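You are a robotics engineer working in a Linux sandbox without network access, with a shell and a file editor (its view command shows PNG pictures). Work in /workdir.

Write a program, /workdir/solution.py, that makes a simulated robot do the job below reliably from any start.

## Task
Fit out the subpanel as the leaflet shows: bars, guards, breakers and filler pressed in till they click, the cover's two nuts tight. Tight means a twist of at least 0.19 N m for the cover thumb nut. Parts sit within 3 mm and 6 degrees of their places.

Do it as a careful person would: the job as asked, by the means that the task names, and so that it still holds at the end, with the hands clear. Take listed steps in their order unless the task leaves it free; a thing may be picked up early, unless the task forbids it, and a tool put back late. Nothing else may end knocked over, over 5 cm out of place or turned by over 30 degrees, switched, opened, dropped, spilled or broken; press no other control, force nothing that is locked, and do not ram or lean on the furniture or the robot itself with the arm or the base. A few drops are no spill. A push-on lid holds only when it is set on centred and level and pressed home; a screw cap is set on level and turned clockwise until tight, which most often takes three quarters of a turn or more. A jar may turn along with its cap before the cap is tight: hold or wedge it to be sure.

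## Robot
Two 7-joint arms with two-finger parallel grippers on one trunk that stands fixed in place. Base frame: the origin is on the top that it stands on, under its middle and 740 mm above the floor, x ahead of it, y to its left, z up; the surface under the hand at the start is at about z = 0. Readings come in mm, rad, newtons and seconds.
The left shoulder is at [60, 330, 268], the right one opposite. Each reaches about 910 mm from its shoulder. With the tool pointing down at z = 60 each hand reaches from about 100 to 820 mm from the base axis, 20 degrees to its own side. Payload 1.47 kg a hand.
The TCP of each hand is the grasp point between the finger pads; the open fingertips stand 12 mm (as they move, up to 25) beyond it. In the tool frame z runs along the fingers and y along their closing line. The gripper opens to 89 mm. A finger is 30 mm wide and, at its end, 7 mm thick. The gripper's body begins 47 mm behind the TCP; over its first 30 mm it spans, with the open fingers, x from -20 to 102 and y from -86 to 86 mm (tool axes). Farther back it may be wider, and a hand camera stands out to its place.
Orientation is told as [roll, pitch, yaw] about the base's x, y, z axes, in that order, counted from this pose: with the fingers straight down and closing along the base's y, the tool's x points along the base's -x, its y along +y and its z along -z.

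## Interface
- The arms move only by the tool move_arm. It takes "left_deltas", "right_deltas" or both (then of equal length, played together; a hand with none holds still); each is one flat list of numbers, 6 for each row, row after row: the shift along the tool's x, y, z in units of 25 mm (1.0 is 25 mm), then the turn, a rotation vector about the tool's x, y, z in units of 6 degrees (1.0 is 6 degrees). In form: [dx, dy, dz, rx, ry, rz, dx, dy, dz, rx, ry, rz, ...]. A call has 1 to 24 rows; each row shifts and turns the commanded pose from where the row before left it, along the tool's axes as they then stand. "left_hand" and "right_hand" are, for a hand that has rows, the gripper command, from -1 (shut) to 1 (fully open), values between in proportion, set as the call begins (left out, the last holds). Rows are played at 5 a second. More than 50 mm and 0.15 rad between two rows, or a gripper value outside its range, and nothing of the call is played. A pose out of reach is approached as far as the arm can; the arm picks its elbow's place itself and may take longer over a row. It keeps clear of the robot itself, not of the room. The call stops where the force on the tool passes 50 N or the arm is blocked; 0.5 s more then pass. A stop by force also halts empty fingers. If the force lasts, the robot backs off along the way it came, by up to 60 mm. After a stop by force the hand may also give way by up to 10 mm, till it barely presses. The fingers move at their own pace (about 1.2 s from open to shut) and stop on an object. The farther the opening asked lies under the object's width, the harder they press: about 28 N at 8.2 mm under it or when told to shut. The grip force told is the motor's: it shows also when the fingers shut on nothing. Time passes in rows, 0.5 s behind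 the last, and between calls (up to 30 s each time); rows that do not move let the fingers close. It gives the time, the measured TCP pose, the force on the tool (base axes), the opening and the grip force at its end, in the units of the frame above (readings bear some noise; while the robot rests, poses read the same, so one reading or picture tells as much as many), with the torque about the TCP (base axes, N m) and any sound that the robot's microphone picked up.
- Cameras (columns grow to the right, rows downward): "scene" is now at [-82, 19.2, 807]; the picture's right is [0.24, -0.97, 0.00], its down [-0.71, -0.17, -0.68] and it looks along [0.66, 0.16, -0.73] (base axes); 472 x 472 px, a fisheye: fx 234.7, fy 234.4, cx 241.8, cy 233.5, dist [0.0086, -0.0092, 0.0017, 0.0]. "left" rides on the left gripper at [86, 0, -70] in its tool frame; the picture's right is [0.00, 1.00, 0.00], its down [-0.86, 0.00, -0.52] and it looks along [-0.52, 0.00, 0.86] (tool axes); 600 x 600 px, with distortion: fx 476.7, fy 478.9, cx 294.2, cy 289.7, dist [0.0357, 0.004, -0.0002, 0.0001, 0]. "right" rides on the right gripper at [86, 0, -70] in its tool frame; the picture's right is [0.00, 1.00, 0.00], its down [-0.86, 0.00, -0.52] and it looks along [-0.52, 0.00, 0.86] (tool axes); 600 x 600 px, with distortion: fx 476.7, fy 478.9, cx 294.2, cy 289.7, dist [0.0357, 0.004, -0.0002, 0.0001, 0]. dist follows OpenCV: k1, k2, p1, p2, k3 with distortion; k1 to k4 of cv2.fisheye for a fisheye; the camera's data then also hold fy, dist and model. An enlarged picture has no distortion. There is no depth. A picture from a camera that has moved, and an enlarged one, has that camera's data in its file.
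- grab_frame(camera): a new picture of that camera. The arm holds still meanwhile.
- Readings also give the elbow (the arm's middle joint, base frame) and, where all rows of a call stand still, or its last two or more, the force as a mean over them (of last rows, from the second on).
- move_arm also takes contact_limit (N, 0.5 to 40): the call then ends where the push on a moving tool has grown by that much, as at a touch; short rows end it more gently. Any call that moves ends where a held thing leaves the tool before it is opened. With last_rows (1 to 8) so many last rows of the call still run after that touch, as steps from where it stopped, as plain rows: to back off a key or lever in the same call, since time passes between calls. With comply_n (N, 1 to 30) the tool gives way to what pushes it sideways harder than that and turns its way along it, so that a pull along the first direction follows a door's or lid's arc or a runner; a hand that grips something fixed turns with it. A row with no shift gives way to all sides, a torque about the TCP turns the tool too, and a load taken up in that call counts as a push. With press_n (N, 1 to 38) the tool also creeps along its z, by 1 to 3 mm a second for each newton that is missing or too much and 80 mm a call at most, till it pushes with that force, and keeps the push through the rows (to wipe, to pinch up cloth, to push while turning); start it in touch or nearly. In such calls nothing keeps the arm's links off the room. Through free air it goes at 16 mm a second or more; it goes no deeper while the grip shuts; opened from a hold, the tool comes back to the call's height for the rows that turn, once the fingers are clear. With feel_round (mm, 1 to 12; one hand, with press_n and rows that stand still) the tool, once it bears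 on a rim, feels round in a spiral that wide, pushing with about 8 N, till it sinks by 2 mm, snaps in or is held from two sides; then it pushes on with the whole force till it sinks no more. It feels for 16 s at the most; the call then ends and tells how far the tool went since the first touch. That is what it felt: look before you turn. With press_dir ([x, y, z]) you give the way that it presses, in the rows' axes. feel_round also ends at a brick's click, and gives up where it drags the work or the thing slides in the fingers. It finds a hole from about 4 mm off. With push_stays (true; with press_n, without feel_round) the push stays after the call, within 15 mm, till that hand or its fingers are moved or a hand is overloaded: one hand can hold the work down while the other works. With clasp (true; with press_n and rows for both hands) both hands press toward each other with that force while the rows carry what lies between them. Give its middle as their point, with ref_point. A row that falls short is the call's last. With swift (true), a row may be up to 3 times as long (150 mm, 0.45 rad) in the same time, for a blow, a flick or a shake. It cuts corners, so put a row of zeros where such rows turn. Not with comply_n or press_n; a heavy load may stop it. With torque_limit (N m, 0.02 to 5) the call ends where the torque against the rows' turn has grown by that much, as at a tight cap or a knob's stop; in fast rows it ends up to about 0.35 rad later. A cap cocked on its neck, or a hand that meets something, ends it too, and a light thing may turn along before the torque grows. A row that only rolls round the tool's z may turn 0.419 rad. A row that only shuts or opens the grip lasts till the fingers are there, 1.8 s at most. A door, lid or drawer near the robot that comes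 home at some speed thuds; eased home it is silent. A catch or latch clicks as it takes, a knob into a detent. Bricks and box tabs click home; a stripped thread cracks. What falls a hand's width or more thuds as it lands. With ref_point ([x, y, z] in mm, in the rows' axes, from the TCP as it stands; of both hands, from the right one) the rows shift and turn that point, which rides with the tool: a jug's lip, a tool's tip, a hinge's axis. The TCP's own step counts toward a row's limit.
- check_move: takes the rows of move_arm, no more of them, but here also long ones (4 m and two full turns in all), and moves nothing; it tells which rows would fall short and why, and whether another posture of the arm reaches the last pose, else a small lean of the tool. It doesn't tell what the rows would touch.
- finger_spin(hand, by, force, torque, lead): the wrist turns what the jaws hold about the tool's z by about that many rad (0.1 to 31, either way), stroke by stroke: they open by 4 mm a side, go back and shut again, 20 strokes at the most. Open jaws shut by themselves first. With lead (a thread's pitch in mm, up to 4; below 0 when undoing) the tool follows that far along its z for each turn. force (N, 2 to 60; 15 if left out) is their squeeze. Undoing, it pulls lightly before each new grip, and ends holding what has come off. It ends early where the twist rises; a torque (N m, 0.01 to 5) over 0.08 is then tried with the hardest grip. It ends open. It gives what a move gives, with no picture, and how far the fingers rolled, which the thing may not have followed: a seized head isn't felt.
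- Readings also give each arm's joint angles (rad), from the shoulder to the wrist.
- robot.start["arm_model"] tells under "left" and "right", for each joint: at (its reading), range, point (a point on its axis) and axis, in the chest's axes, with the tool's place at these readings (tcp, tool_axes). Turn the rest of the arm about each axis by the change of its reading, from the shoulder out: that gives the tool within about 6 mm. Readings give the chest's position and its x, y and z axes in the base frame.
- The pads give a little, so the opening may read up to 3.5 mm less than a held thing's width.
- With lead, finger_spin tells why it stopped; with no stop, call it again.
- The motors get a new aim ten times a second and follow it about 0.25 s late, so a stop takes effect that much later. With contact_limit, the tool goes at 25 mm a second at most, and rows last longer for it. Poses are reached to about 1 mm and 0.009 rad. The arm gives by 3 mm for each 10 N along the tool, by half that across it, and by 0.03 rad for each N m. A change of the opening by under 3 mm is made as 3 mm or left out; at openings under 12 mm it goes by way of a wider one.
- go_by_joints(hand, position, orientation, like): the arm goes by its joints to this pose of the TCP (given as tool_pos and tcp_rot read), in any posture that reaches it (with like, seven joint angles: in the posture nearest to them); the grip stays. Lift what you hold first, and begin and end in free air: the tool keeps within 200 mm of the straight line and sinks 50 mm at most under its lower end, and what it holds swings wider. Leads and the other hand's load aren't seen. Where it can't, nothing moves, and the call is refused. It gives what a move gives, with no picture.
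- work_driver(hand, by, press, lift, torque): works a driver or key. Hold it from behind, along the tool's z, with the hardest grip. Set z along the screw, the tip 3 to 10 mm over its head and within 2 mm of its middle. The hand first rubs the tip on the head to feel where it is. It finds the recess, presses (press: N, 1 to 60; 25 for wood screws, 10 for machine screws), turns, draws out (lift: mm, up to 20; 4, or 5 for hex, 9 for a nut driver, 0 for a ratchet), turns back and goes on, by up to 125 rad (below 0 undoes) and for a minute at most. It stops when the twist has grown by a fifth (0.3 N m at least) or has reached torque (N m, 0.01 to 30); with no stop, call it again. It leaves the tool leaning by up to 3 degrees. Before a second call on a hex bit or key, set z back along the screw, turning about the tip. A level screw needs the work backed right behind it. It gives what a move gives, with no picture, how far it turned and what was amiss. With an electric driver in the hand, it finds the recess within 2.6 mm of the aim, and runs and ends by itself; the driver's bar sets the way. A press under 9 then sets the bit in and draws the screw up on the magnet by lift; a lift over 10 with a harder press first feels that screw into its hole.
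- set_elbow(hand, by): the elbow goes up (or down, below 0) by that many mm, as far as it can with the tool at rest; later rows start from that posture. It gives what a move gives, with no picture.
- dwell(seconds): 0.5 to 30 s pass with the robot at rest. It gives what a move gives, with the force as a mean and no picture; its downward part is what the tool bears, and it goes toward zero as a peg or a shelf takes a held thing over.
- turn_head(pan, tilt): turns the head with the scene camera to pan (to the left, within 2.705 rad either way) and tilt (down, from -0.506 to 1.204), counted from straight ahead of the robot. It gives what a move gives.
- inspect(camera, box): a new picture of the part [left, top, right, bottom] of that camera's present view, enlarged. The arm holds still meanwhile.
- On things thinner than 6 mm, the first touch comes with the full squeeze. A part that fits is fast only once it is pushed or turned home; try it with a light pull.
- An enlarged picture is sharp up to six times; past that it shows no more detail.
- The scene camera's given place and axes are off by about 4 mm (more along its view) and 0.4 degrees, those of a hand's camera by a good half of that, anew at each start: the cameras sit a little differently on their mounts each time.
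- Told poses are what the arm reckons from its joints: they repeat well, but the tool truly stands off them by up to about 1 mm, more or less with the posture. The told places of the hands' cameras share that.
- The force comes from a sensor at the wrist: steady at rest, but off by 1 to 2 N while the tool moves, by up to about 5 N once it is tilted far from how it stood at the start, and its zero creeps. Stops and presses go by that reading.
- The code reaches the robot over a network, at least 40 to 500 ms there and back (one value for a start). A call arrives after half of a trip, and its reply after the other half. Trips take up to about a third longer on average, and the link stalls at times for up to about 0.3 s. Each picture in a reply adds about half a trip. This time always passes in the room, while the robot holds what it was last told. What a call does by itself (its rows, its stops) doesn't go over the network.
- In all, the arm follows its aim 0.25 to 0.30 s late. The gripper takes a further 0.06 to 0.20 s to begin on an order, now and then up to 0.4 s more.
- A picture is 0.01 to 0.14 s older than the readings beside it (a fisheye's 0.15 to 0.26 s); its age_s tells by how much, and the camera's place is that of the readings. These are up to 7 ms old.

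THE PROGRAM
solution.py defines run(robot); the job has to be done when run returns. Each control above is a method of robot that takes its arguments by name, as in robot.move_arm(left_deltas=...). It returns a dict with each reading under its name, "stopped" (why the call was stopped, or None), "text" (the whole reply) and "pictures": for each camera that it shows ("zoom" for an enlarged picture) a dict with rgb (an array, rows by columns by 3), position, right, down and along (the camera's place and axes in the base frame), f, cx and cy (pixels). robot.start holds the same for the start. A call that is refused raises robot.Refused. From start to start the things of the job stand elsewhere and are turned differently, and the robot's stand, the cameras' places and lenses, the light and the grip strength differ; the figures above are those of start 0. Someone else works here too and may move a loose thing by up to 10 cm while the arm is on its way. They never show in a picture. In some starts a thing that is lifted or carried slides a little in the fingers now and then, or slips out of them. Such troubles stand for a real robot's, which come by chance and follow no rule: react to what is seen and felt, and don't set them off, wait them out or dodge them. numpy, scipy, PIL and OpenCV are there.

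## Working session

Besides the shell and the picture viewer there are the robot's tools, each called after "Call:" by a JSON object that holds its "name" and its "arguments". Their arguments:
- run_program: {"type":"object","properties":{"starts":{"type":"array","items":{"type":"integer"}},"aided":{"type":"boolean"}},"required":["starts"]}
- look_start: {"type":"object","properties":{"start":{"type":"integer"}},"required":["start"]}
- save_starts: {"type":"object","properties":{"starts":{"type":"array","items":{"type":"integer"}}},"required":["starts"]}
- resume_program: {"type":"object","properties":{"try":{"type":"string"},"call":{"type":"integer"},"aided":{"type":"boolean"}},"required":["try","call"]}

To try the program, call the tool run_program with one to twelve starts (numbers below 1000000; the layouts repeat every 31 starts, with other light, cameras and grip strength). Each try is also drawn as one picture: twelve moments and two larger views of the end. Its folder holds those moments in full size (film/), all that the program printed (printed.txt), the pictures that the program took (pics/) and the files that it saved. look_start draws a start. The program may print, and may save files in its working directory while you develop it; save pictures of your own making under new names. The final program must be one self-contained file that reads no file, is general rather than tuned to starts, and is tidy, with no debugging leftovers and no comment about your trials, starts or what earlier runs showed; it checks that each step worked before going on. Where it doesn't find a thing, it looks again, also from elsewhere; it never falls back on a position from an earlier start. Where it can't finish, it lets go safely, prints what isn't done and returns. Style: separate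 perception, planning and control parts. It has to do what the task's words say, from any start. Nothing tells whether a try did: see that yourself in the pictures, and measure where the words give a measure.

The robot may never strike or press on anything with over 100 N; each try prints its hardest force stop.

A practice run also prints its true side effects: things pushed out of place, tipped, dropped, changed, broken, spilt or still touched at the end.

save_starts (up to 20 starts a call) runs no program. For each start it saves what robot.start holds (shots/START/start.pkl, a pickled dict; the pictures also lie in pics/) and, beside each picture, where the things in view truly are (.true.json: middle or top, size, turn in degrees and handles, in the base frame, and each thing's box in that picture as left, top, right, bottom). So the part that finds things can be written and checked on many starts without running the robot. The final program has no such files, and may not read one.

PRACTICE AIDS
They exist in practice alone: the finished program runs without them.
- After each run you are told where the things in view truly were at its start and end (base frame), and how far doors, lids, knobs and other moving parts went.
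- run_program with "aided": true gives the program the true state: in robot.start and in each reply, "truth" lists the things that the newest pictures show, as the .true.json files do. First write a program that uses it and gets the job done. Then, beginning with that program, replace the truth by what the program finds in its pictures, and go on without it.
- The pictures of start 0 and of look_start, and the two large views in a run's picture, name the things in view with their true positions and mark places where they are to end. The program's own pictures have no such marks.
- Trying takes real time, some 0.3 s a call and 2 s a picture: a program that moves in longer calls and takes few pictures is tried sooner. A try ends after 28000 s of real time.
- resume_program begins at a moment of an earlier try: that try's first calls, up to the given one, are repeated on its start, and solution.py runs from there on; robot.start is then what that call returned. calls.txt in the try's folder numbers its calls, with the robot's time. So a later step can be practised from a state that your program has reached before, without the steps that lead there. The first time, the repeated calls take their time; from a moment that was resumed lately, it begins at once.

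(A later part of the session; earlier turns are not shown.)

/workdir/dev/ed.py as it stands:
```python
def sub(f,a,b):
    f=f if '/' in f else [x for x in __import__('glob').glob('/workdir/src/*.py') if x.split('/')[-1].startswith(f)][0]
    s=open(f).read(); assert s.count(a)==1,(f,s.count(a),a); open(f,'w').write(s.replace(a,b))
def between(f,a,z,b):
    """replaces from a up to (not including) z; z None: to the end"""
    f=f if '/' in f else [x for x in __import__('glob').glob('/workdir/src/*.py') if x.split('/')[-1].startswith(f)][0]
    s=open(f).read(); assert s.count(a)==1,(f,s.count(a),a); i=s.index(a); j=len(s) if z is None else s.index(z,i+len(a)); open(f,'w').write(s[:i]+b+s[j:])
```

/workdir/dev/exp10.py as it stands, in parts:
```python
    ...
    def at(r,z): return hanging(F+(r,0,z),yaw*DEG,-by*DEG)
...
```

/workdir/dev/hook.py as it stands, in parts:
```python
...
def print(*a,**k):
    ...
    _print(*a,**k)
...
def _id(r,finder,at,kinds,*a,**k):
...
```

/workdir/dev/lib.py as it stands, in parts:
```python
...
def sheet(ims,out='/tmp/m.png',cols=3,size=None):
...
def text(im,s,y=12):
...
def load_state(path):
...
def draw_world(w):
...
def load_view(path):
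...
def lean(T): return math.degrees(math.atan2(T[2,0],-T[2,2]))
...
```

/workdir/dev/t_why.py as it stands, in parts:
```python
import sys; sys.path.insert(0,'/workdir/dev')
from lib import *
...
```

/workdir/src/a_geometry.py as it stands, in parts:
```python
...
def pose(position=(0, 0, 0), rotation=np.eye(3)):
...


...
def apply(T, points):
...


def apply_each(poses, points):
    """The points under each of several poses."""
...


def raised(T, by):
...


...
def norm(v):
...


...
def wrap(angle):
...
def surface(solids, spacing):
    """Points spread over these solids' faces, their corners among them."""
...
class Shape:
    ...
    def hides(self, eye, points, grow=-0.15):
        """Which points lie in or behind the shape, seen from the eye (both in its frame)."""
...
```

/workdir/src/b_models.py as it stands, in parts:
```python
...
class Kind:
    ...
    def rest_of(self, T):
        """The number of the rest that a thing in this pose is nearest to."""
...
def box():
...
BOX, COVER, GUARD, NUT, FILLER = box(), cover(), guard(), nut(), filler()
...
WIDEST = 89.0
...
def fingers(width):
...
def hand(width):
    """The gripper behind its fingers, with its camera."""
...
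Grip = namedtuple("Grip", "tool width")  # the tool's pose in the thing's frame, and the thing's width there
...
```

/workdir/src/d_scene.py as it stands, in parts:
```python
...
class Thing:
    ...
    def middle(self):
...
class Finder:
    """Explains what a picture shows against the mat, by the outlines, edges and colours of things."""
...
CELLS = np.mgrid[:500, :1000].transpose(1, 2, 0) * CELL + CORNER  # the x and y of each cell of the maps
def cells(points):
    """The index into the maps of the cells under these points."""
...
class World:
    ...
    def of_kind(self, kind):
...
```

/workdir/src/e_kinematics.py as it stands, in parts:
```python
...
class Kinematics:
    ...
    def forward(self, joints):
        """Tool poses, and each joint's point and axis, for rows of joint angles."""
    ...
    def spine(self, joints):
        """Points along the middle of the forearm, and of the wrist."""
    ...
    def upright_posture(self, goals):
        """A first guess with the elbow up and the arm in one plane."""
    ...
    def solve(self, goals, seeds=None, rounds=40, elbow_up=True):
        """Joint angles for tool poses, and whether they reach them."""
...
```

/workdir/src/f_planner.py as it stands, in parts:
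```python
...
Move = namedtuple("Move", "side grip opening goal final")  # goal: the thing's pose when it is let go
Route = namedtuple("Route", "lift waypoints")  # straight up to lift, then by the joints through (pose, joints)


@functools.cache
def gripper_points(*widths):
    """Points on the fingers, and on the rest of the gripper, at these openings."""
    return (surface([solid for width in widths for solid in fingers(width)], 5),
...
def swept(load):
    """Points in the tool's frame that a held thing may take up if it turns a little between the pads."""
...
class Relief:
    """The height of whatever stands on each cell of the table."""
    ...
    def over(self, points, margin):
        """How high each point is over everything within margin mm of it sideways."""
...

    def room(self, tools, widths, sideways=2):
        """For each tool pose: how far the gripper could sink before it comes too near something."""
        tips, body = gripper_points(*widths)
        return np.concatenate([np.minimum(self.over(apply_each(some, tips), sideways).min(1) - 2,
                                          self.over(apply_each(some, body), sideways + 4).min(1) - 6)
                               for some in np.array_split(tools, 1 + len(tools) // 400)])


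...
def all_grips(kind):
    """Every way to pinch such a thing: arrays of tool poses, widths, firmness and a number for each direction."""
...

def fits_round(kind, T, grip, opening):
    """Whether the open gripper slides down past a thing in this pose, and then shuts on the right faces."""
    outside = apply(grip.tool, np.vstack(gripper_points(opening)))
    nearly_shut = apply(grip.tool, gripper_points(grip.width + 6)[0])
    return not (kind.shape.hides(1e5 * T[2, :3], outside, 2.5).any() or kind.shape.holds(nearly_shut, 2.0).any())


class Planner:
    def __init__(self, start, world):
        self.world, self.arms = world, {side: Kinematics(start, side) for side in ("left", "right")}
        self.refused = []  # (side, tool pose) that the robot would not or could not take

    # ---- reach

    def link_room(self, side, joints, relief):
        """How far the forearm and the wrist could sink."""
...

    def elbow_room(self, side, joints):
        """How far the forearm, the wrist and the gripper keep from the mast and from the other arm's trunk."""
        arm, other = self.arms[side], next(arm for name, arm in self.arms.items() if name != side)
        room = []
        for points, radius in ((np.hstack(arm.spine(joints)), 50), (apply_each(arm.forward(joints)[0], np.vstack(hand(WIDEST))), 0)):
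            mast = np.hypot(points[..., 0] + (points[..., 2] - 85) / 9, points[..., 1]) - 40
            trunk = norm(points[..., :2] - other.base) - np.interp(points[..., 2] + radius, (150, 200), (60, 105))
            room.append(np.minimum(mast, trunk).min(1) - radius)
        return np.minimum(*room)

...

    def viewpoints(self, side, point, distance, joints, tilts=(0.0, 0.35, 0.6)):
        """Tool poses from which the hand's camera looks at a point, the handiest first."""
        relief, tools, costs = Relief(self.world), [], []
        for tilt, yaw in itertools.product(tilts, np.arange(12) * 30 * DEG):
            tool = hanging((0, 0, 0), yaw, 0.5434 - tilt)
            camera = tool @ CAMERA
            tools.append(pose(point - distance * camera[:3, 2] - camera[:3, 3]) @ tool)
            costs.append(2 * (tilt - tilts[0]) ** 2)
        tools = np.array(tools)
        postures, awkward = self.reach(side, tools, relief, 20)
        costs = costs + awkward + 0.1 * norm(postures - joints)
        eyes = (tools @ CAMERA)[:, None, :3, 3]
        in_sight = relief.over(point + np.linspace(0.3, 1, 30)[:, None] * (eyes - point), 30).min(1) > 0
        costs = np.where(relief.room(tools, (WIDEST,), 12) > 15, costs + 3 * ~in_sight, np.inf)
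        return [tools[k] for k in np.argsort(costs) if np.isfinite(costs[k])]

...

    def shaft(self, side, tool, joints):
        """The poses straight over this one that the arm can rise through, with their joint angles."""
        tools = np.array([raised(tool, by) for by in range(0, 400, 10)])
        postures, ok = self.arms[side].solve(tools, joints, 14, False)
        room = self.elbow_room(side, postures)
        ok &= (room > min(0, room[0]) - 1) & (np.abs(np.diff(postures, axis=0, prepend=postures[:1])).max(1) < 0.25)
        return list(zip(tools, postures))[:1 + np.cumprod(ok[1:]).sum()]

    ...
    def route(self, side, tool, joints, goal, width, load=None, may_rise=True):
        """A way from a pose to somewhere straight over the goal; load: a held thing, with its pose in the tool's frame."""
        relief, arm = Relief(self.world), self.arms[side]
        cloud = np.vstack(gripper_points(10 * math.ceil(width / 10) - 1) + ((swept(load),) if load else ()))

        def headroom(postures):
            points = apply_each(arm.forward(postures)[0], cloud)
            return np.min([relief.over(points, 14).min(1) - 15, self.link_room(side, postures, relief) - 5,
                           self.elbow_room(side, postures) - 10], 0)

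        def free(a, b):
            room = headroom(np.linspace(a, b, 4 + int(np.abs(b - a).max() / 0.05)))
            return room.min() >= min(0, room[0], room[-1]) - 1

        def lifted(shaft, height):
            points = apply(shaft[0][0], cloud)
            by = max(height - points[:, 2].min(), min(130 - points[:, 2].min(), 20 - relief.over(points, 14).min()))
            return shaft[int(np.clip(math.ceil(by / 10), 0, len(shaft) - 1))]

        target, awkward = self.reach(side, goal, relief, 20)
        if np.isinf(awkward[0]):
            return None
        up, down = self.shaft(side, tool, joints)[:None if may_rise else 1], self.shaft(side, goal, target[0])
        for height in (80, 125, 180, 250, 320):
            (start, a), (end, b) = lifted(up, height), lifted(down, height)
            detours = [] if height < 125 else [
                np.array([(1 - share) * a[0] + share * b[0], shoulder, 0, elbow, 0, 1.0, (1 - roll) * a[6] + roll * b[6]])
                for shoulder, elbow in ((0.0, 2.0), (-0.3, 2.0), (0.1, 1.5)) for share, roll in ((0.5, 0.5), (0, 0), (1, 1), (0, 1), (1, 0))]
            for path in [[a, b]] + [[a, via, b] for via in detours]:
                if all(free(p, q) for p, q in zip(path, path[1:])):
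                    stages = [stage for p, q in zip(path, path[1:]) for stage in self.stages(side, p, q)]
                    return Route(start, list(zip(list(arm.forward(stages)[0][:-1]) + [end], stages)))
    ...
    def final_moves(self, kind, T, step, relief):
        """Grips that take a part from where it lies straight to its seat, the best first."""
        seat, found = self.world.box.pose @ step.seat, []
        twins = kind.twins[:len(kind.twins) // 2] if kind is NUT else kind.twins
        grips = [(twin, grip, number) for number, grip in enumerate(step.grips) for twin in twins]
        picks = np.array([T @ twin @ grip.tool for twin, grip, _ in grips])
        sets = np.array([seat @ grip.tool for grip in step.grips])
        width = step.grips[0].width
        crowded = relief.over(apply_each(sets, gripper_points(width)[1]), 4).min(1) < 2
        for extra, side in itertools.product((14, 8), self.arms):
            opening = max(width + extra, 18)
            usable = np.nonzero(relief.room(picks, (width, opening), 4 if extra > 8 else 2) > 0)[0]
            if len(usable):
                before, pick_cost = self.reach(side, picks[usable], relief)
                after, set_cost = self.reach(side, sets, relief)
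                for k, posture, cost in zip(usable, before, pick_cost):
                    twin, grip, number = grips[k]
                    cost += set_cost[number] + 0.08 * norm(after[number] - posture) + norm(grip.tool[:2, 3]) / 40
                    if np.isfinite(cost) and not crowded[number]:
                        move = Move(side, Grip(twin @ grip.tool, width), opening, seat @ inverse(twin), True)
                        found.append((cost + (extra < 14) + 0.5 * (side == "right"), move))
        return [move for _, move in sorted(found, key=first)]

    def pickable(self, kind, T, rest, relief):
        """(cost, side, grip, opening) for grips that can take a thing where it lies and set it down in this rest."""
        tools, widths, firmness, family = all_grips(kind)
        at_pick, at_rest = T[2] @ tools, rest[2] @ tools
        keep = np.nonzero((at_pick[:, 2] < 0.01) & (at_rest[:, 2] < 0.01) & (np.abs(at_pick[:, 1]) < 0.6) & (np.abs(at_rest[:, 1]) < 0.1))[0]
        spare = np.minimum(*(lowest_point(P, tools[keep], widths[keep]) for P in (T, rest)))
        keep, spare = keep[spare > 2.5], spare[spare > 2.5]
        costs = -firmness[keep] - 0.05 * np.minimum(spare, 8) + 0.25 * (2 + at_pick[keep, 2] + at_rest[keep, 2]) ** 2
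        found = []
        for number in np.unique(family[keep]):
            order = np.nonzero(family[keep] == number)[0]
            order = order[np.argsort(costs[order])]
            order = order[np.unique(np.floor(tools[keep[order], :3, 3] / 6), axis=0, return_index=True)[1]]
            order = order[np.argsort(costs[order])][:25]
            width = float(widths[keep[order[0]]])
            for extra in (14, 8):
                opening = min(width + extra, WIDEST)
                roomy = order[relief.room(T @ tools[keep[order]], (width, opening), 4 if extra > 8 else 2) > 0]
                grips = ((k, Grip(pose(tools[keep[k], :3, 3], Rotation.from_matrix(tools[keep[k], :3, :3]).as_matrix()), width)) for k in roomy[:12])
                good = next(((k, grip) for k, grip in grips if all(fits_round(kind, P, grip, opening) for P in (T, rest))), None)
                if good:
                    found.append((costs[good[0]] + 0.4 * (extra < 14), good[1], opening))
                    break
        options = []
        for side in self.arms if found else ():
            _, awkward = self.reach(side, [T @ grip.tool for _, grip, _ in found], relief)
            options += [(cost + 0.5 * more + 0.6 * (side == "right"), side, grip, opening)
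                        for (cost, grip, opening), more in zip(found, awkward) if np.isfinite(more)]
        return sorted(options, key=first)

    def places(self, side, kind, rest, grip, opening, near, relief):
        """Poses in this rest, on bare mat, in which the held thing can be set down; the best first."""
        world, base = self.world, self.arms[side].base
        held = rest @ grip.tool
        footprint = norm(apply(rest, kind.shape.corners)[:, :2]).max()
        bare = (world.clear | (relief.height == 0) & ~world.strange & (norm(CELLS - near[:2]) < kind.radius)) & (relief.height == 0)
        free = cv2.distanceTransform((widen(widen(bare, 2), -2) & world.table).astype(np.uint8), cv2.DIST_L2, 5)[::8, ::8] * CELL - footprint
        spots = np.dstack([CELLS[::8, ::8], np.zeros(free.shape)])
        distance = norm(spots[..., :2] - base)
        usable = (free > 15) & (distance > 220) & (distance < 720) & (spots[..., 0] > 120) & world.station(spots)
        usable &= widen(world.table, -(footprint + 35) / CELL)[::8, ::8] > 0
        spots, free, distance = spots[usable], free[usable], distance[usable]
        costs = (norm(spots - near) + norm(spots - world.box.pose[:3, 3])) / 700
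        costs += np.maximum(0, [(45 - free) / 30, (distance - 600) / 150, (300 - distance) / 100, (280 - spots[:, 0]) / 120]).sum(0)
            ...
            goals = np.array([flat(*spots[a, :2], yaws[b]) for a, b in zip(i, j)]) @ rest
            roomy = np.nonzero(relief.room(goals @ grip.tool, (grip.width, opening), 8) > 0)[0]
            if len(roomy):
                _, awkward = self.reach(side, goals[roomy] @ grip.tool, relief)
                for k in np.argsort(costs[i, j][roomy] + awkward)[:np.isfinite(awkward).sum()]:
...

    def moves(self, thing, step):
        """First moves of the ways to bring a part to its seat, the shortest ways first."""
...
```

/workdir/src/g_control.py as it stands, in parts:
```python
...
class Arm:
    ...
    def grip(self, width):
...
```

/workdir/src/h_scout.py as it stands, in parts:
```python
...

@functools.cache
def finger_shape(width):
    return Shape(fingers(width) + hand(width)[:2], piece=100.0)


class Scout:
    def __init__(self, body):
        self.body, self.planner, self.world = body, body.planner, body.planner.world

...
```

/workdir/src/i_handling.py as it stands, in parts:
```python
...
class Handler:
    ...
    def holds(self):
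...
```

```bash
cd /workdir; export OMP_NUM_THREADS=1 OPENBLAS_NUM_THREADS=1; cp -r src src_bak2; cat > /tmp/e.py <<'E'
import sys; sys.path.insert(0,'/workdir/dev')
from ed import *
between('f_','    def elbow_room(self','    def viewpoints','''    def self_room(self, side, joints, width):
        """How far the forearm, the wrist and the gripper keep from the mast and from the trunks of both arms."""
        arm, other = self.arms[side], next(arm for name, arm in self.arms.items() if name != side)
        tools, pivots, axes = arm.forward(joints)
        shoulder = (pivots[:, 1] - 50 * axes[:, 1])[:, None]  # the housing that stands out beside the upper arm
        room = []
        for points, radius in ((np.hstack(arm.spine(joints)), 50), (apply_each(tools, gripper_hull(width)), 0)):
            mast = np.hypot(points[..., 0] + (points[..., 2] - 85) / 9, points[..., 1]) - 40
            trunk = norm(points[..., :2] - other.base) - np.interp(points[..., 2] + radius, (150, 200), (68, 105))
            own = np.hypot(norm(points[..., :2] - arm.base), np.maximum(0, points[..., 2] - 268)) - (54 if radius else 68)
            room.append(np.min([mast, trunk, own, norm(points - shoulder) - (56 if radius else 72)], (0, 2)) - radius)
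        return np.minimum(*room)

    def reach(self, side, tools, relief, width, rise=70):
        """Joint angles for tool poses, and how awkward each is: infinite if the arm can't go there and rise from there."""
        arm, tools = self.arms[side], np.reshape(tools, (-1, 4, 4))
        best, least = np.zeros((len(tools), 7)), np.full(len(tools), np.inf)
        radius = norm(tools[:, :2, 3] - 150 * tools[:, :2, 2] - arm.base)
        for change in POSTURES:
            flipped = abs(change[4]) > 2
            todo = np.nonzero((least > 1.0) & (radius < 290) if flipped else np.isinf(least) & (radius < 760))[0]
            if not len(todo):
                continue
            joints, low_ok = arm.solve(tools[todo], wrap(arm.upright_posture(tools[todo]) + change), 30, not change[2])
            above, high_ok = arm.solve(raised(tools[todo], rise), joints, 8, False)
            spare = np.minimum(*(np.minimum(q - arm.low, arm.high - q).min(1) for q in (joints, above)))
            bent = np.minimum(np.abs(joints[:, 5]), np.abs(above[:, 5]))
            room = np.minimum(self.self_room(side, joints, width), self.self_room(side, above, width))
            good = low_ok & high_ok & (np.abs(above - joints).max(1) < 0.8) & (spare > 0.005)
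            good &= (room > 0) & (self.link_room(side, joints, relief) > 0)
            cost = 3 * np.maximum(0, [0.4 - bent, 0.3 - spare, 0.9 - joints[:, 3], 0.5 - room / 60]).sum(0) + 0.4 * flipped
            better = good & (cost < least[todo])
            best[todo[better]], least[todo[better]] = joints[better], cost[better]
        for other, T in self.refused:
            alike = (norm(tools[:, :3, 3] - T[:3, 3]) < (40 if norm(T[:2, 3] - arm.base) > 200 else 4)) & (np.abs(tools[:, :3, :3] - T[:3, :3]).max((1, 2)) < 0.1)
            least[alike & (other == side)] = np.inf
        return best, least

''')
sub('f_','''@functools.cache
def skin(kind):''','''@functools.cache
def gripper_hull(width):
    """Fewer points, for the room that the robot keeps round its gripper."""
    return surface(fingers(width) + hand(max(width, 55)), 22)


@functools.cache
def skin(kind):''')
sub('f_','''Route = namedtuple("Route", "lift waypoints")  # straight up to lift, then by the joints through (pose, joints)
''','''Route = namedtuple("Route", "lift waypoints")  # straight up to lift, then by the joints through (pose, joints)

# Postures to try, counted from the upright one: with the wrist rolled, with the wrist flipped outward, with the elbow out
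POSTURES = np.array([[0] * 7] + [[s * swing, lean, s * roll, fold, s * twist, bend, s * spin] for swing, lean, roll, fold, twist, bend, spin in (
    (0, 0, 0, 0, 0.9, 0, 0), (0.9, -0.5, -0.7, 0.9, 2.6, -1.65, -2.6), (-0.63, -0.9, 0.9, 0.9, 0.6, 0, -0.54)) for s in (1, -1)])
''')
sub('f_','self.reach(side, tools, relief, 20)','self.reach(side, tools, relief, WIDEST, 20)')
sub('f_','def shaft(self, side, tool, joints):','def shaft(self, side, tool, joints, width):')
sub('f_','room = self.elbow_room(side, postures)\n','room = self.self_room(side, postures, width)\n')
sub('f_','self.elbow_room(side, postures) - 10], 0)','self.self_room(side, postures, width) - 10], 0)')
sub('f_','''        relief, arm = Relief(self.world), self.arms[side]
        cloud = np.vstack(gripper_points(10 * math.ceil(width / 10) - 1) + ((swept(load),) if load else ()))
''','''        relief, arm, width = Relief(self.world), self.arms[side], 5 * round(width / 5)
        cloud = np.vstack(gripper_points(min(width + 4, WIDEST)) + ((swept(load),) if load else ()))
''')
sub('f_','''        target, awkward = self.reach(side, goal, relief, 20)
        if np.isinf(awkward[0]):
            return None
        up, down = self.shaft(side, tool, joints)[:None if may_rise else 1], self.shaft(side, goal, target[0])
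''','''        targets = [target[0] for target, awkward in (self.reach(side, goal, relief, width, rise) for rise in (70, 20)) if np.isfinite(awkward[0])]
        if not targets:
            return None
        up, down = self.shaft(side, tool, joints, width)[:None if may_rise else 1], self.shaft(side, goal, targets[0], width)
''')
sub('f_','self.reach(side, picks[usable], relief)','self.reach(side, picks[usable], relief, opening)')
sub('f_','self.reach(side, sets, relief)','self.reach(side, sets, relief, width + 6)')
sub('f_','self.reach(side, [T @ grip.tool for _, grip, _ in found], relief)','self.reach(side, [T @ grip.tool for _, grip, _ in found], relief, opening)')
sub('f_','self.reach(side, goals[roomy] @ grip.tool, relief)','self.reach(side, goals[roomy] @ grip.tool, relief, opening)')
E
python3 /tmp/e.py; grep -n "clear_of_feet\|elbow_room\|\.reach(" src/*.py | cut -c1-170
```

```text
src/f_planner.py:183:        postures, awkward = self.reach(side, tools, relief, WIDEST, 20)
src/f_planner.py:231:        targets = [target[0] for target, awkward in (self.reach(side, goal, relief, width, rise) for rise in (70, 20)) if np.isfinite(awkward[0])]
src/f_planner.py:261:                before, pick_cost = self.reach(side, picks[usable], relief, opening)
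src/f_planner.py:262:                after, set_cost = self.reach(side, sets, relief, width + 6)
src/f_planner.py:296:            _, awkward = self.reach(side, [T @ grip.tool for _, grip, _ in found], relief, opening)
src/f_planner.py:326:                _, awkward = self.reach(side, goals[roomy] @ grip.tool, relief, opening)
```

```bash
cd /workdir; export OMP_NUM_THREADS=1 OPENBLAS_NUM_THREADS=1; cat > /tmp/e.py <<'E'
import sys; sys.path.insert(0,'/workdir/dev')
from ed import *
between('f_','    def room(self, tools, widths','@functools.cache\ndef all_grips','''    def admits(self, tools, widths, sideways=2, below=2):
        """For each tool pose: whether the gripper, at these openings, keeps so far beside or over everything."""
        free = np.ones(len(tools), bool)
        for stride in (16, 1):
            for points, more in zip(gripper_points(*widths), (0, 4)):
                for some in np.array_split(np.nonzero(free)[0], 1 + free.sum() // (400 * stride)):
                    free[some] = self.over(apply_each(tools[some], points[::stride]), sideways + more).min(1) > below + more
        return free


''')
between('f_','def fits_round(','class Planner','''def grip_number(kind, number):
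    tools, widths, _, _ = all_grips(kind)
    return Grip(pose(tools[number, :3, 3], Rotation.from_matrix(tools[number, :3, :3]).as_matrix()), float(widths[number]))


@functools.cache
def fits_round(kind, up, number, opening):
    """Whether the open gripper slides down past a thing that lies with this side up, and then shuts on the right faces."""
    grip = grip_number(kind, number)
    outside, nearly_shut = (apply(grip.tool, points) for points in (np.vstack(gripper_points(opening)), gripper_points(grip.width + 6)[0]))
    outside = outside[norm(np.cross(outside - kind.middle, up)) < kind.radius + 5]
    return not (kind.shape.hides(1e5 * np.array(up), outside, 2.5).any() or kind.shape.holds(nearly_shut, 2.0).any())


''')
sub('f_','relief.room(tools, (WIDEST,), 12) > 15','relief.admits(tools, (WIDEST,), 12, 17)')
sub('f_','relief.room(picks, (width, opening), 4 if extra > 8 else 2) > 0','relief.admits(picks, (width, opening), 4 if extra > 8 else 2)')
sub('f_','relief.room(goals @ grip.tool, (grip.width, opening), 8) > 0','relief.admits(goals @ grip.tool, (grip.width, opening), 8)')
between('f_','        found = []\n        for number in np.unique(family[keep]):','    def places(','''        order = np.argsort(costs)
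        order = order[np.unique(np.column_stack([family[keep[order]], np.floor(tools[keep[order], :3, 3] / 5)]), axis=0, return_index=True)[1]]
        keep, costs, options = keep[order], costs[order], []
        ups, served = [tuple(P[2, :3].round(2)) for P in (T, rest)], set()
        for width, extra in itertools.product(np.unique(widths[keep]).tolist(), (14, 8)):
            opening, found = min(width + extra, WIDEST), []
            some = np.nonzero((widths[keep] == width) & ~np.isin(family[keep], list(served)))[0]
            some = some[relief.admits(T @ tools[keep[some]], (width, opening), 4 if extra > 8 else 2)]
            aside = self.off_trunks(T @ tools[keep[some]], opening)
            some, cost = some[aside > 0], (costs[some] + np.maximum(0, 1 - aside / 15) + 0.4 * (extra < 14))[aside > 0]
            tries = Counter()
            for k in np.argsort(cost):
                number = keep[some[k]]
                tries[family[number]] += 1
                if family[number] not in served and tries[family[number]] < 25 and all(fits_round(kind, up, number, opening) for up in ups):
                    served.add(family[number])
                    found.append((cost[k], grip_number(kind, number)))
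            for side in self.arms if found else ():
                _, awkward = self.reach(side, [T @ grip.tool for _, grip in found], relief, opening)
                options += [(cost + 0.5 * more + 0.6 * (side == "right"), side, grip, opening)
                            for (cost, grip), more in zip(found, awkward) if np.isfinite(more)]
        return sorted(options, key=first)

''')
sub('f_','''    def reach(self, side''','''    def off_trunks(self, tools, width):
        """How much nearer to the arms' trunks the robot would let the gripper come."""
        room = np.full(len(tools), np.inf)
        for arm in self.arms.values():
            near = norm(tools[:, :2, 3] - arm.base) < 250
            room[near] = norm(apply_each(tools[near], gripper_hull(width))[..., :2] - arm.base).min(1) - TRUNK
        return room

    def reach(self, side''')
sub('f_','(150, 200), (68, 105))','(150, 200), (TRUNK, 105))')
sub('f_','(54 if radius else 68)','(54 if radius else TRUNK)')
sub('f_','# Postures to try,','TRUNK = 68  # how near to the axis of an arm\'s trunk the robot lets a gripper come\n\n# Postures to try,')
E
python3 /tmp/e.py
cat > dev/t_plan.py <<'E'
import sys; sys.path.insert(0,'/workdir/dev')
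from lib import *
def posture(P,m,T,w,th):
    q,c=P.reach(m.side,T@m.grip.tool,Relief(w,th),m.opening); return '^' if abs(q[0,4])>1.8 else ''
def simulate(w,P,steps):
    out=[]; n=0
    for step in steps:
        c=w.of_kind(step.kind)
        if not c: out.append('no '+step.name); continue
        th=min(c,key=lambda t:norm(t.middle-w.box.middle)); t0=time.process_time(); d=[]; at=th.middle
        for _ in range(5):
            m=next(P.moves(th,step),None)
            if m is None: d.append('FAIL(%d,%d r%d)'%(*th.middle[:2],th.kind.rest_of(th.pose))); break
            n+=1; a=('' if m.side=='left' else 'R')+posture(P,m,th.pose,w,th)
            if m.final: d.append(a+'F'+posture(P,m,m.goal,w,th)); break
            d.append('%s%d:%.0f>%.0f/w%.0f'%(a,th.kind.rest_of(m.goal),lean(th.pose@m.grip.tool),lean(m.goal@m.grip.tool),m.grip.width)); th.pose=m.goal
        th.pose=w.box.pose@step.seat; th.loose=False; w.clear|=(norm(CELLS-at[:2])<th.kind.radius*(0.8 if th.kind is COVER else 1))&w.table
        dt=time.process_time()-t0
        if d[-1]!='F' or len(d)>2 or dt>8 or '^' in d[0] or 'R' in d[0]: out.append(step.kind.name[:8].split()[0]+'['+' '.join(d)+']'+('%.0fs'%dt if dt>8 else ''))
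    return out+['moves %d'%n]
if __name__=='__main__':
  for f in sys.argv[1:]:
    t0=time.process_time(); w,P,steps,_=load_state(f'states/L{f}.pkl' if f.isdigit() else f); print(f,*simulate(w,P,steps),'%.0fs'%(time.process_time()-t0),flush=True)
E
(timeout 560 python3 dev/t_plan.py 1 5 6 9 10 11 12 > /tmp/p1.txt 2>&1 &  timeout 560 python3 dev/t_plan.py 2 4 0 3 7 8 13 >/tmp/p2.txt 2>&1; wait); cat /tmp/p1.txt /tmp/p2.txt
```

```text
1 ground[2:-7>83/w16 0:-30>60/w13 F^]17s neutral[2:-7>83/w16 ^2:52>52/w13 ^F]11s main[4:-23>67/w64 0:-38>52/w50 F]12s red[^0:52>-38/w72 F] nut[^F] filler[FAIL(142,391 r0)] moves 23 72s
5 ground[2:60>-30/w16 0:-30>60/w13 RF]10s neutral[2:-7>83/w16 ^F]9s guard[^0:0>0/w22 F] blue[1:7>7/w72 0:-23>67/w72 F] blue[^0:52>-38/w72 F] red[4:-38>52/w64 ^0:-52>38/w24 F]11s cover[RF] nut[F^] moves 26 72s
6 ground[2:-7>83/w16 ^0:52>-38/w13 F^]13s neutral[2:-7>83/w16 2:60>60/w13 F]10s main[^0:52>-38/w72 F] red[1:-0>-0/w72 0:-23>67/w72 F] red[^0:-0>90/w42 F] ground[1:0>0/w72 0:-23>67/w72 F]9s cover[F^] moves 26 65s
9 ground[2:-7>83/w16 0:-30>60/w13 RF]13s nut[^0:0>0/w24 F] moves 25 58s
10 ground[^2:-0>90/w16 0:60>-30/w13 F^]10s red[1:0>0/w72 0:-23>67/w72 F] red[^0:-0>90/w42 F] no ground fault breaker moves 22 51s
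11 ground[2:-7>83/w16 0:68>-22/w13 F]11s neutral[2:-15>75/w16 F]10s red[^0:52>-38/w72 F] ground[1:-7>-7/w42 0:-0>90/w42 F]8s nut[^F] nut[F^] moves 25 62s
12 ground[2:-7>83/w16 0:-30>60/w13 F]13s neutral[2:-7>83/w16 2:60>60/w16 F]16s ground[1:-7>-7/w72 0:-23>67/w72 F] cover[RF] nut[F^] filler[^0:0>0/w12 F] moves 27 70s
2 no ground bar neutral[2:-7>83/w16 ^F]9s guard[RF] main[1:0>0/w72 0:52>-38/w72 F]12s red[1:-0>-0/w72 0:-23>67/w72 F]10s red[^0:-7>83/w42 F] no ground fault breaker cover[RF] no near nut filler[^0:0>0/w12 F] moves 21 60s
4 ground[2:-7>83/w16 0:60>-30/w13 F^]18s neutral[FAIL(603,647 r3)] cover[F^] moves 21 55s
0 ground[2:-7>83/w16 ^0:52>-38/w13 F]13s neutral[2:-15>75/w16 ^F] guard[^0:7>7/w22 F] red[^0:52>-38/w72 F] moves 25 57s
3 ground[1:-0>-0/w16 2:-7>83/w16 0:60>-30/w13 F]18s blue[1:45>45/w72 0:-23>67/w72 F]9s red[1:0>0/w72 ^0:-38>52/w72 F]9s nut[^F] nut[RF] filler[RF] moves 26 74s
7 ground[R2:-22>68/w16 0:52>-38/w13 F]10s blue[1:0>0/w72 0:-23>67/w72 F]9s ground[1:0>0/w72 0:-23>67/w72 F]8s nut[RF] nut[^F] filler[RF] moves 26 64s
8 ground[2:-7>83/w16 0:-30>60/w13 F]13s neutral[2:60>-30/w16 2:45>45/w13 RF]10s main[1:7>7/w72 0:-38>52/w72 F]9s blue[R0:-23>67/w72 RF] red[1:-38>-38/w72 0:-23>67/w72 F]8s ground[1:-7>-7/w72 R0:-23>67/w72 RF]12s moves 28 77s
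13 ground[2:-7>83/w16 0:60>-30/w13 F]13s neutral[2:30>-60/w16 2:52>52/w16 RF]11s main[^0:52>-38/w72 F] red[^0:-7>83/w42 F] ground[^0:-30>60/w72 F] nut[RF] filler[^F] moves 23 59s
```

```bash
cd /workdir; export OMP_NUM_THREADS=1 OPENBLAS_NUM_THREADS=1; (timeout 575 python3 dev/t_plan.py 14 15 16 17 18 19 20 21 > /tmp/p1.txt 2>&1 &  timeout 575 python3 dev/t_plan.py 22 23 24 25 26 27 28 29 >/tmp/p2.txt 2>&1; wait); cat /tmp/p1.txt /tmp/p2.txt; grep -h CHECK runs/023_start*/printed.txt
```

```text
14 ground[2:-7>83/w16 0:68>-22/w13 F]13s no neutral bar blue[1:0>0/w72 0:-23>67/w72 F]8s red[^0:-0>90/w42 F] ground[^0:-30>60/w72 F] nut[^F^] moves 22 58s
15 ground[2:52>-38/w16 ^0:-38>52/w13 F^]11s blue[1:7>7/w72 0:-23>67/w72 F] red[1:-0>-0/w72 0:-23>67/w72 F]8s cover[F^] moves 25 58s
16 ground[R2:-7>83/w16 0:75>-15/w13 F]12s neutral[2:-7>83/w16 RF] guard[RF] blue[^0:-38>52/w72 F] ground[1:-30>-30/w72 0:60>-30/w72 F]10s nut[FAIL(365,215 r0)] nut[RF] moves 23 56s
17 ground[2:-7>83/w16 0:-30>60/w13 F]14s neutral[2:-7>83/w16 RF] guard[^F] blue[1:0>0/w72 0:-23>67/w72 F]10s red[^0:-23>67/w72 F] cover[RF] filler[RF] moves 24 57s
18 ground[2:-7>83/w16 0:-30>60/w13 F]14s guard[RF] main[1:-38>-38/w72 0:-23>67/w72 F]11s no blue breaker in bay 6 ground[1:23>23/w64 0:-30>60/w72 F]9s nut[RF] filler[^0:-7>-7/w52 F] moves 24 66s
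19 ground[2:-7>83/w16 0:60>-30/w13 F]12s guard[^F] red[1:0>0/w72 0:-23>67/w72 F]8s cover[RF] filler[RF] moves 25 59s
20 ground[2:52>-38/w16 0:-30>60/w13 F]11s neutral[2:-7>83/w16 0:52>-38/w13 F]17s red[^0:-7>83/w42 F] ground[^0:52>-38/w72 F] cover[RF] nut[F^] moves 23 60s
21 ground[2:-7>83/w16 0:68>-22/w13 F]13s neutral[2:-7>83/w16 ^F] red[1:15>15/w72 0:-23>67/w72 F]9s cover[RF] nut[R^F] moves 24 62s
22 ground[2:-7>83/w16 0:-30>60/w13 F]12s neutral[^2:-7>83/w16 F] guard[^F] blue[^0:-38>52/w72 F] red[^0:-23>67/w72 F] ground[1:0>0/w72 R0:-23>67/w72 F]13s cover[RF] nut[RF] moves 24 67s
23 ground[2:-7>83/w16 0:60>-30/w13 F^]11s neutral[2:-7>83/w16 2:60>60/w13 F]11s moves 23 54s
24 ground[1:-0>-0/w16 2:-7>83/w16 R0:75>-15/w13 RF]19s neutral[2:-7>83/w16 2:52>52/w13 F]10s guard[^F] red[R1:0>0/w64 R0:-23>67/w72 RF]8s nut[0:-38>-38/w24 RF] filler[^0:0>0/w12 F] moves 28 73s
25 ground[FAIL(597,750 r1)]10s neutral[2:-7>83/w16 2:52>52/w13 F]14s red[1:23>23/w72 0:-23>67/w72 F]9s moves 23 63s
26 ground[1:-0>-0/w16 2:-7>83/w16 0:-30>60/w13 RF]20s neutral[^2:0>90/w16 ^F] blue[^0:52>-38/w72 F] cover[RF] nut[^F] nut[F^] filler[^0:7>7/w52 F] moves 25 62s
27 ground[2:-7>83/w16 0:52>-38/w13 RF]12s red[^0:52>-38/w72 F] ground[1:30>30/w64 0:-0>90/w42 F]10s nut[^0:7>7/w24 F] nut[F^] moves 24 56s
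28 ground[2:-22>68/w16 0:-30>60/w13 F]15s neutral[2:-22>68/w16 R^0:75>-15/w13 RF]16s cover[RF] moves 23 68s
29 ground[2:-7>83/w16 0:60>-30/w13 F]14s neutral[2:-7>83/w16 2:60>60/w13 F]13s guard[^F] blue[1:0>0/w72 0:-23>67/w72 F]11s red[1:0>0/w72 0:-30>60/w72 F]9s cover[RF] nut[RF] no near nut filler[^0:-0>-0/w12 F] moves 26 75s
CHECK 14 []
CHECK 14 []
CHECK 14 ['BAD ground fault breaker as red breaker [-0.16 -1.69  0.  ]']
CHECK 14 []
CHECK 14 []
CHECK 12 ['MISS ground bar [25. 98.  7.]', 'BAD lug guard as guard [-0.38  5.18  1.  ]', 'BAD ground fault breaker as red breaker [-2.49  1.05  0.  ]', 'MISS cover thumb nut [217. 307.   7.]']
CHECK 13 ['MISS neutral bar [ 46. 450.   7.]', 'EXTRA neutral bar [603.87 647.     8.45]']
CHECK 14 []
CHECK 14 ['BAD blue-handled breaker as blue breaker [-1.27  0.62 -2.  ]']
CHECK 14 []
CHECK 14 []
CHECK 14 ['BAD subpanel cover as cover [-5.14  3.65  0.  ]']
```

```bash
cd /workdir; for r in 025_start14 025_start18 026_start29; do echo == $r; grep -v "go_by\|move_arm" runs/$r/log.txt | cut -c1-150 | tail -42 | grep -v "identify 0\.[5-9]"; done
```

```text
== 025_start14
[28 74s 276]  calib [-2.13 -0.34 -3.63 -0.27  0.07 -6.16  0.61 -1.54  0.65] sup 0.69 4 [0.02 0.02 0.   0.29 0.17 0.05]
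[34 84s 393]  identify 0.49 blue breaker rest 1 [374.72 612.79]
[35 84s 422]  identify -0.06 filler rest 0 [451.28 343.62]
[40 84s 522]  identify 0.02 neutral bar rest 3 [245.03 631.86]
[41 84s 544]  identify -0.27 filler rest 1 [464.55 625.94]
[42 84s 564]  identify -0.37 filler rest 1 [448.41 614.4 ]
[43 84s 589]  identify 0.04 neutral bar rest 3 [216.65 634.13]
[44 84s 615]  identify 0.42 nut rest 0 [467.45 427.91]
[45 84s 641]  identify -0.45 filler rest 0 [434.6  631.29]
[46 84s 664]  identify -0.07 filler rest 0 [421.4  365.06]
[55 170s 800]  identify None [244.7  632.49]
[68 219s 982] CHECK 13 ['MISS neutral bar [203. 639.   7.]']
== 025_start18
[29 74s 275]  calib [ 1.22 -3.35 -6.74 -1.79  3.    2.15  3.36  5.22 -2.6 ] sup 0.68 4 [0.02 0.01 0.   0.27 0.17 0.05]
[34 84s 379]  identify -0.13 filler rest 2 [213.49 -28.93]
[35 84s 404]  identify -0.10 filler rest 0 [321.05 380.22]
[37 84s 446]  identify -0.24 filler rest 0 [216.24   5.69]
[38 84s 467]  identify -0.29 guard rest 0 [146.16  -3.53]
[40 84s 506]  identify 0.25 neutral bar rest 1 [434.33 146.8 ]
[41 84s 529]  identify 0.24 neutral bar rest 1 [422.09 167.74]
[42 84s 552]  identify 0.25 neutral bar rest 1 [406.53 194.92]
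[43 84s 576]  identify 0.25 neutral bar rest 0 [394.3  215.84]
[44 84s 604]  identify 0.07 filler rest 0 [202.45 445.62]
[46 84s 645]  identify 0.10 filler rest 0 [222.58 446.19]
[47 84s 660]  identify 0.07 blue breaker rest 4 [222.26 -55.6 ]
[48 84s 677]  identify -0.23 filler rest 2 [161.52 -20.22]
[49 84s 691]  identify -0.10 filler rest 0 [304.85 401.65]
[50 84s 710]  identify -0.10 filler rest 0 [347.8  377.04]
[55 162s 765]  identify 0.11 filler rest 0 [182.53   1.67]
[57 162s 792]  identify 0.11 filler rest 0 [188.22 -21.64]
[60 184s 829]  identify 0.47 red breaker rest 0 [215.46 -13.17]
[61 184s 851]  identify -0.24 filler rest 0 [160.9  -18.61]
[62 184s 870]  identify -0.79 filler rest 1 [158.17 -45.35]
[63 184s 889]  identify -0.02 filler rest 0 [156.76  -1.18]
[68 206s 971]  identify 0.22 nut rest 0 [538.25 344.39]
[79 251s 1132]   MISS [ 1.85  1.23 -0.06] F [-0.3  0.6 -0.5] 
[87 272s 1242]  calib [ 1.2   0.07  3.22 -1.21  0.48 -2.89 -8.31  3.96  2.28] sup 0.71 4 [0.02 0.02 0.   0.29 0.16 0.05]
[90 283s 1289] CHECK 13 ['BAD subpanel cover as cover [ 4.83 -1.54  0.  ]', 'MISS blue-handled breaker [138. -30.  12.]']
== 026_start29
[30 74s 358]  calib [-1.15  1.11 -2.58  1.21  1.25 -3.68  7.06  3.91  3.39] sup 0.70 4 [0.02 0.02 0.   0.3  0.19 0.05]
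[33 83s 415]  identify -0.05 filler rest 0 [451.67  38.49]
[35 83s 456]  identify 0.41 blue breaker rest 1 [212.95  65.95]
[36 83s 475]  identify -0.03 filler rest 0 [592.09 222.23]
[41 83s 584]  identify -0.07 guard rest 2 [259.71 353.16]
[42 83s 610]  identify None [159.61 190.67]
[43 83s 630]  identify -0.04 filler rest 0 [573.01 202.82]
[48 135s 756]  identify 0.03 filler rest 2 [ 472.57 -226.89]
[49 135s 774]  identify -0.23 filler rest 2 [596.36 175.61]
[50 135s 790]  identify -0.18 filler rest 1 [575.01 201.98]
[64 196s 948]  calib [ 0.19  0.97 -3.71  1.68  0.04 -2.85  4.75 -2.56  5.97] sup 0.69 4 [0.02 0.01 0.   0.29 0.17 0.05]
[69 216s 1012]   MISS [-2.7  0.6 -0.1] F [ 0.4 -0.3  0.2] 
[74 220s 1063]  identify 0.26 filler rest 2 [ 67.14 231.76]
[84 259s 1206]  identify -0.37 filler rest 1 [ -26.7  -280.73]
[85 259s 1237]  identify None [ 164.22 -190.03]
[99 292s 1405] CHECK 13 ['MISS cover thumb nut [ 169. -191.    7.]']
```

```bash
cd /workdir; export OMP_NUM_THREADS=1; cat > /tmp/a.py <<'E'
import sys; sys.path.insert(0,'/workdir/dev')
from lib import *
ims=[]
for f in ['025_start14/k0040','025_start14/k0043','025_start14/k0055','025_start18/k0048','025_start18/k0061','025_start18/k0063','026_start29/k0085','026_start29/k0084']:
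    v,d=load_view(f'runs/{f}_id.pkl'); F=Finder(v,d['mat']); im=(255*(v.rgb/255.)**0.7).astype('uint8'); cv2.circle(im,tuple(int(a) for a in d['at']),5,(255,0,255),1)
    m=np.zeros_like(im); m[F.filled>0]=255; m[F.filled==0]=120; im[:150,:150]=cv2.resize(m,(150,150),interpolation=cv2.INTER_AREA)
    ims.append(text(im,f,590)); at=d['at'].astype(int); print(f,v.pose[:3,3],F.colour[at[1]-5:at[1]+5,at[0]-5:at[0]+5].reshape(-1,3).mean(0))
sheet(ims,cols=4,size=400)
E
python3 /tmp/a.py
```

```text
025_start14/k0040 [239.61 418.72 386.46] [-0.38 -0.19 -0.21]
025_start14/k0043 [239.61 418.72 386.46] [ 0.23 -0.16 -0.23]
025_start14/k0055 [464.14 627.34 386.46] [ 0.36 -0.18 -0.2 ]
025_start18/k0048 [250.85 185.81 378.05] [-0.15 -0.15 -0.18]
025_start18/k0061 [240.53  13.18 356.6 ] [-0.31 -0.16 -0.18]
025_start18/k0063 [240.53  13.18 356.6 ] [-0.27 -0.17 -0.19]
026_start29/k0085 [ 168.18 -194.29  384.55] [ 0.74 -0.02 -0.08]
026_start29/k0084 [ 168.18 -194.29  384.55] [ 0.43 -0.09 -0.25]
```

View /tmp/m.png

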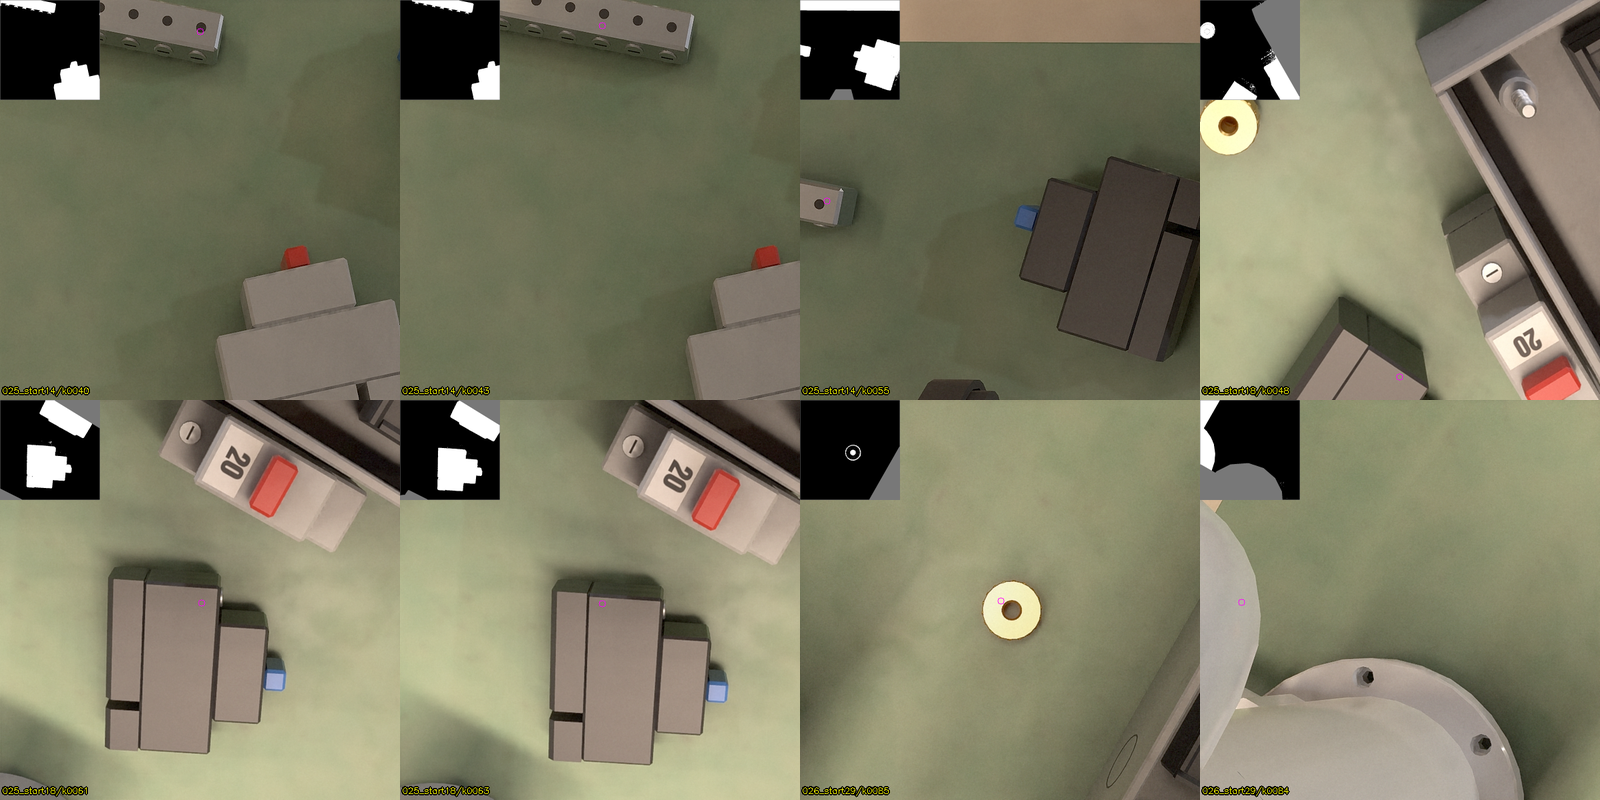

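```bash
cd /workdir; export OMP_NUM_THREADS=1; cat > /tmp/a.py <<'E'
import sys; sys.path.insert(0,'/workdir/dev')
from lib import *
v,d=load_view('runs/026_start29/k0085_id.pkl'); at=d['at'].astype(int); print(v.rgb[at[1]-3:at[1]+3,at[0]-3:at[0]+3].reshape(-1,3).mean(0),v.rgb.max((0,1)),np.median(v.rgb,(0,1)))
ims=[]
for i,c in ((14,(203,639)),(4,(46,450)),(18,(138,-30)),(2,(25,98)),(2,(217,307)),(8,(200,270)),(1,(50,200))):
    w,P,steps,_=load_state(f'states/L{i}.pkl'); im=draw_world(w)[::-1,::-1]; a,b=cells(np.array(c,float)); ims.append(cv2.resize(im[a-60:a+60,b-60:b+60][::-1,::-1],None,fx=2,fy=2,interpolation=cv2.INTER_NEAREST))
cv2.imwrite('/tmp/m.png',np.hstack(ims)[...,::-1])
E
python3 /tmp/a.py; ls runs/025_start14/pics | head -70 | tr '\n' ' '; grep -n "go_by\|inspect" runs/025_start14/calls.txt | tail -22 | cut -c1-140
```

```text
[239.33 237.17 181.33] [255 246 203] [112. 112.  77.]
000_left.json 000_left.png 000_right.json 000_right.png 000_scene.json 000_scene.png 006_zoom.json 006_zoom.png 009_zoom.json 009_zoom.png 014_zoom.json 014_zoom.png 017_zoom.json 017_zoom.png 019_zoom.json 019_zoom.png 022_zoom.json 022_zoom.png 024_zoom.json 024_zoom.png 028_zoom.json 028_zoom.png 031_zoom.json 031_zoom.png 034_zoom.json 034_zoom.png 037_zoom.json 037_zoom.png 040_zoom.json 040_zoom.png 041_zoom.json 041_zoom.png 042_zoom.json 042_zoom.png 044_zoom.json 044_zoom.png 045_zoom.json 045_zoom.png 047_zoom.json 047_zoom.png 048_zoom.json 048_zoom.png 050_zoom.json 050_zoom.png 051_zoom.json 051_zoom.png 053_zoom.json 053_zoom.png 054_zoom.json 054_zoom.png 056_zoom.json 056_zoom.png 057_zoom.json 057_zoom.png 059_zoom.json 059_zoom.png 060_zoom.json 060_zoom.png 062_zoom.json 062_zoom.png 063_zoom.json 063_zoom.png 067_zoom.json 067_zoom.png 068_zoom.json 068_zoom.png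 069_zoom.json 069_zoom.png 070_zoom.json 070_zoom.png 47:47 155.1 s go_by_joints
48:48 155.2 s inspect
49:49 156.2 s inspect
50:50 160.1 s inspect
51:51 163.1 s inspect
52:52 169.9 s go_by_joints
53:53 170.1 s inspect
54:54 171.0 s inspect
55:55 174.6 s inspect
56:56 185.4 s go_by_joints
57:57 188.8 s go_by_joints
58:58 191.7 s go_by_joints
59:59 195.3 s go_by_joints
60:60 197.7 s go_by_joints
61:61 197.9 s inspect
62:62 204.7 s go_by_joints
63:63 206.9 s go_by_joints
64:64 210.2 s go_by_joints
65:65 212.3 s go_by_joints
66:66 216.0 s go_by_joints
67:67 219.1 s go_by_joints
68:68 219.3 s inspect
```

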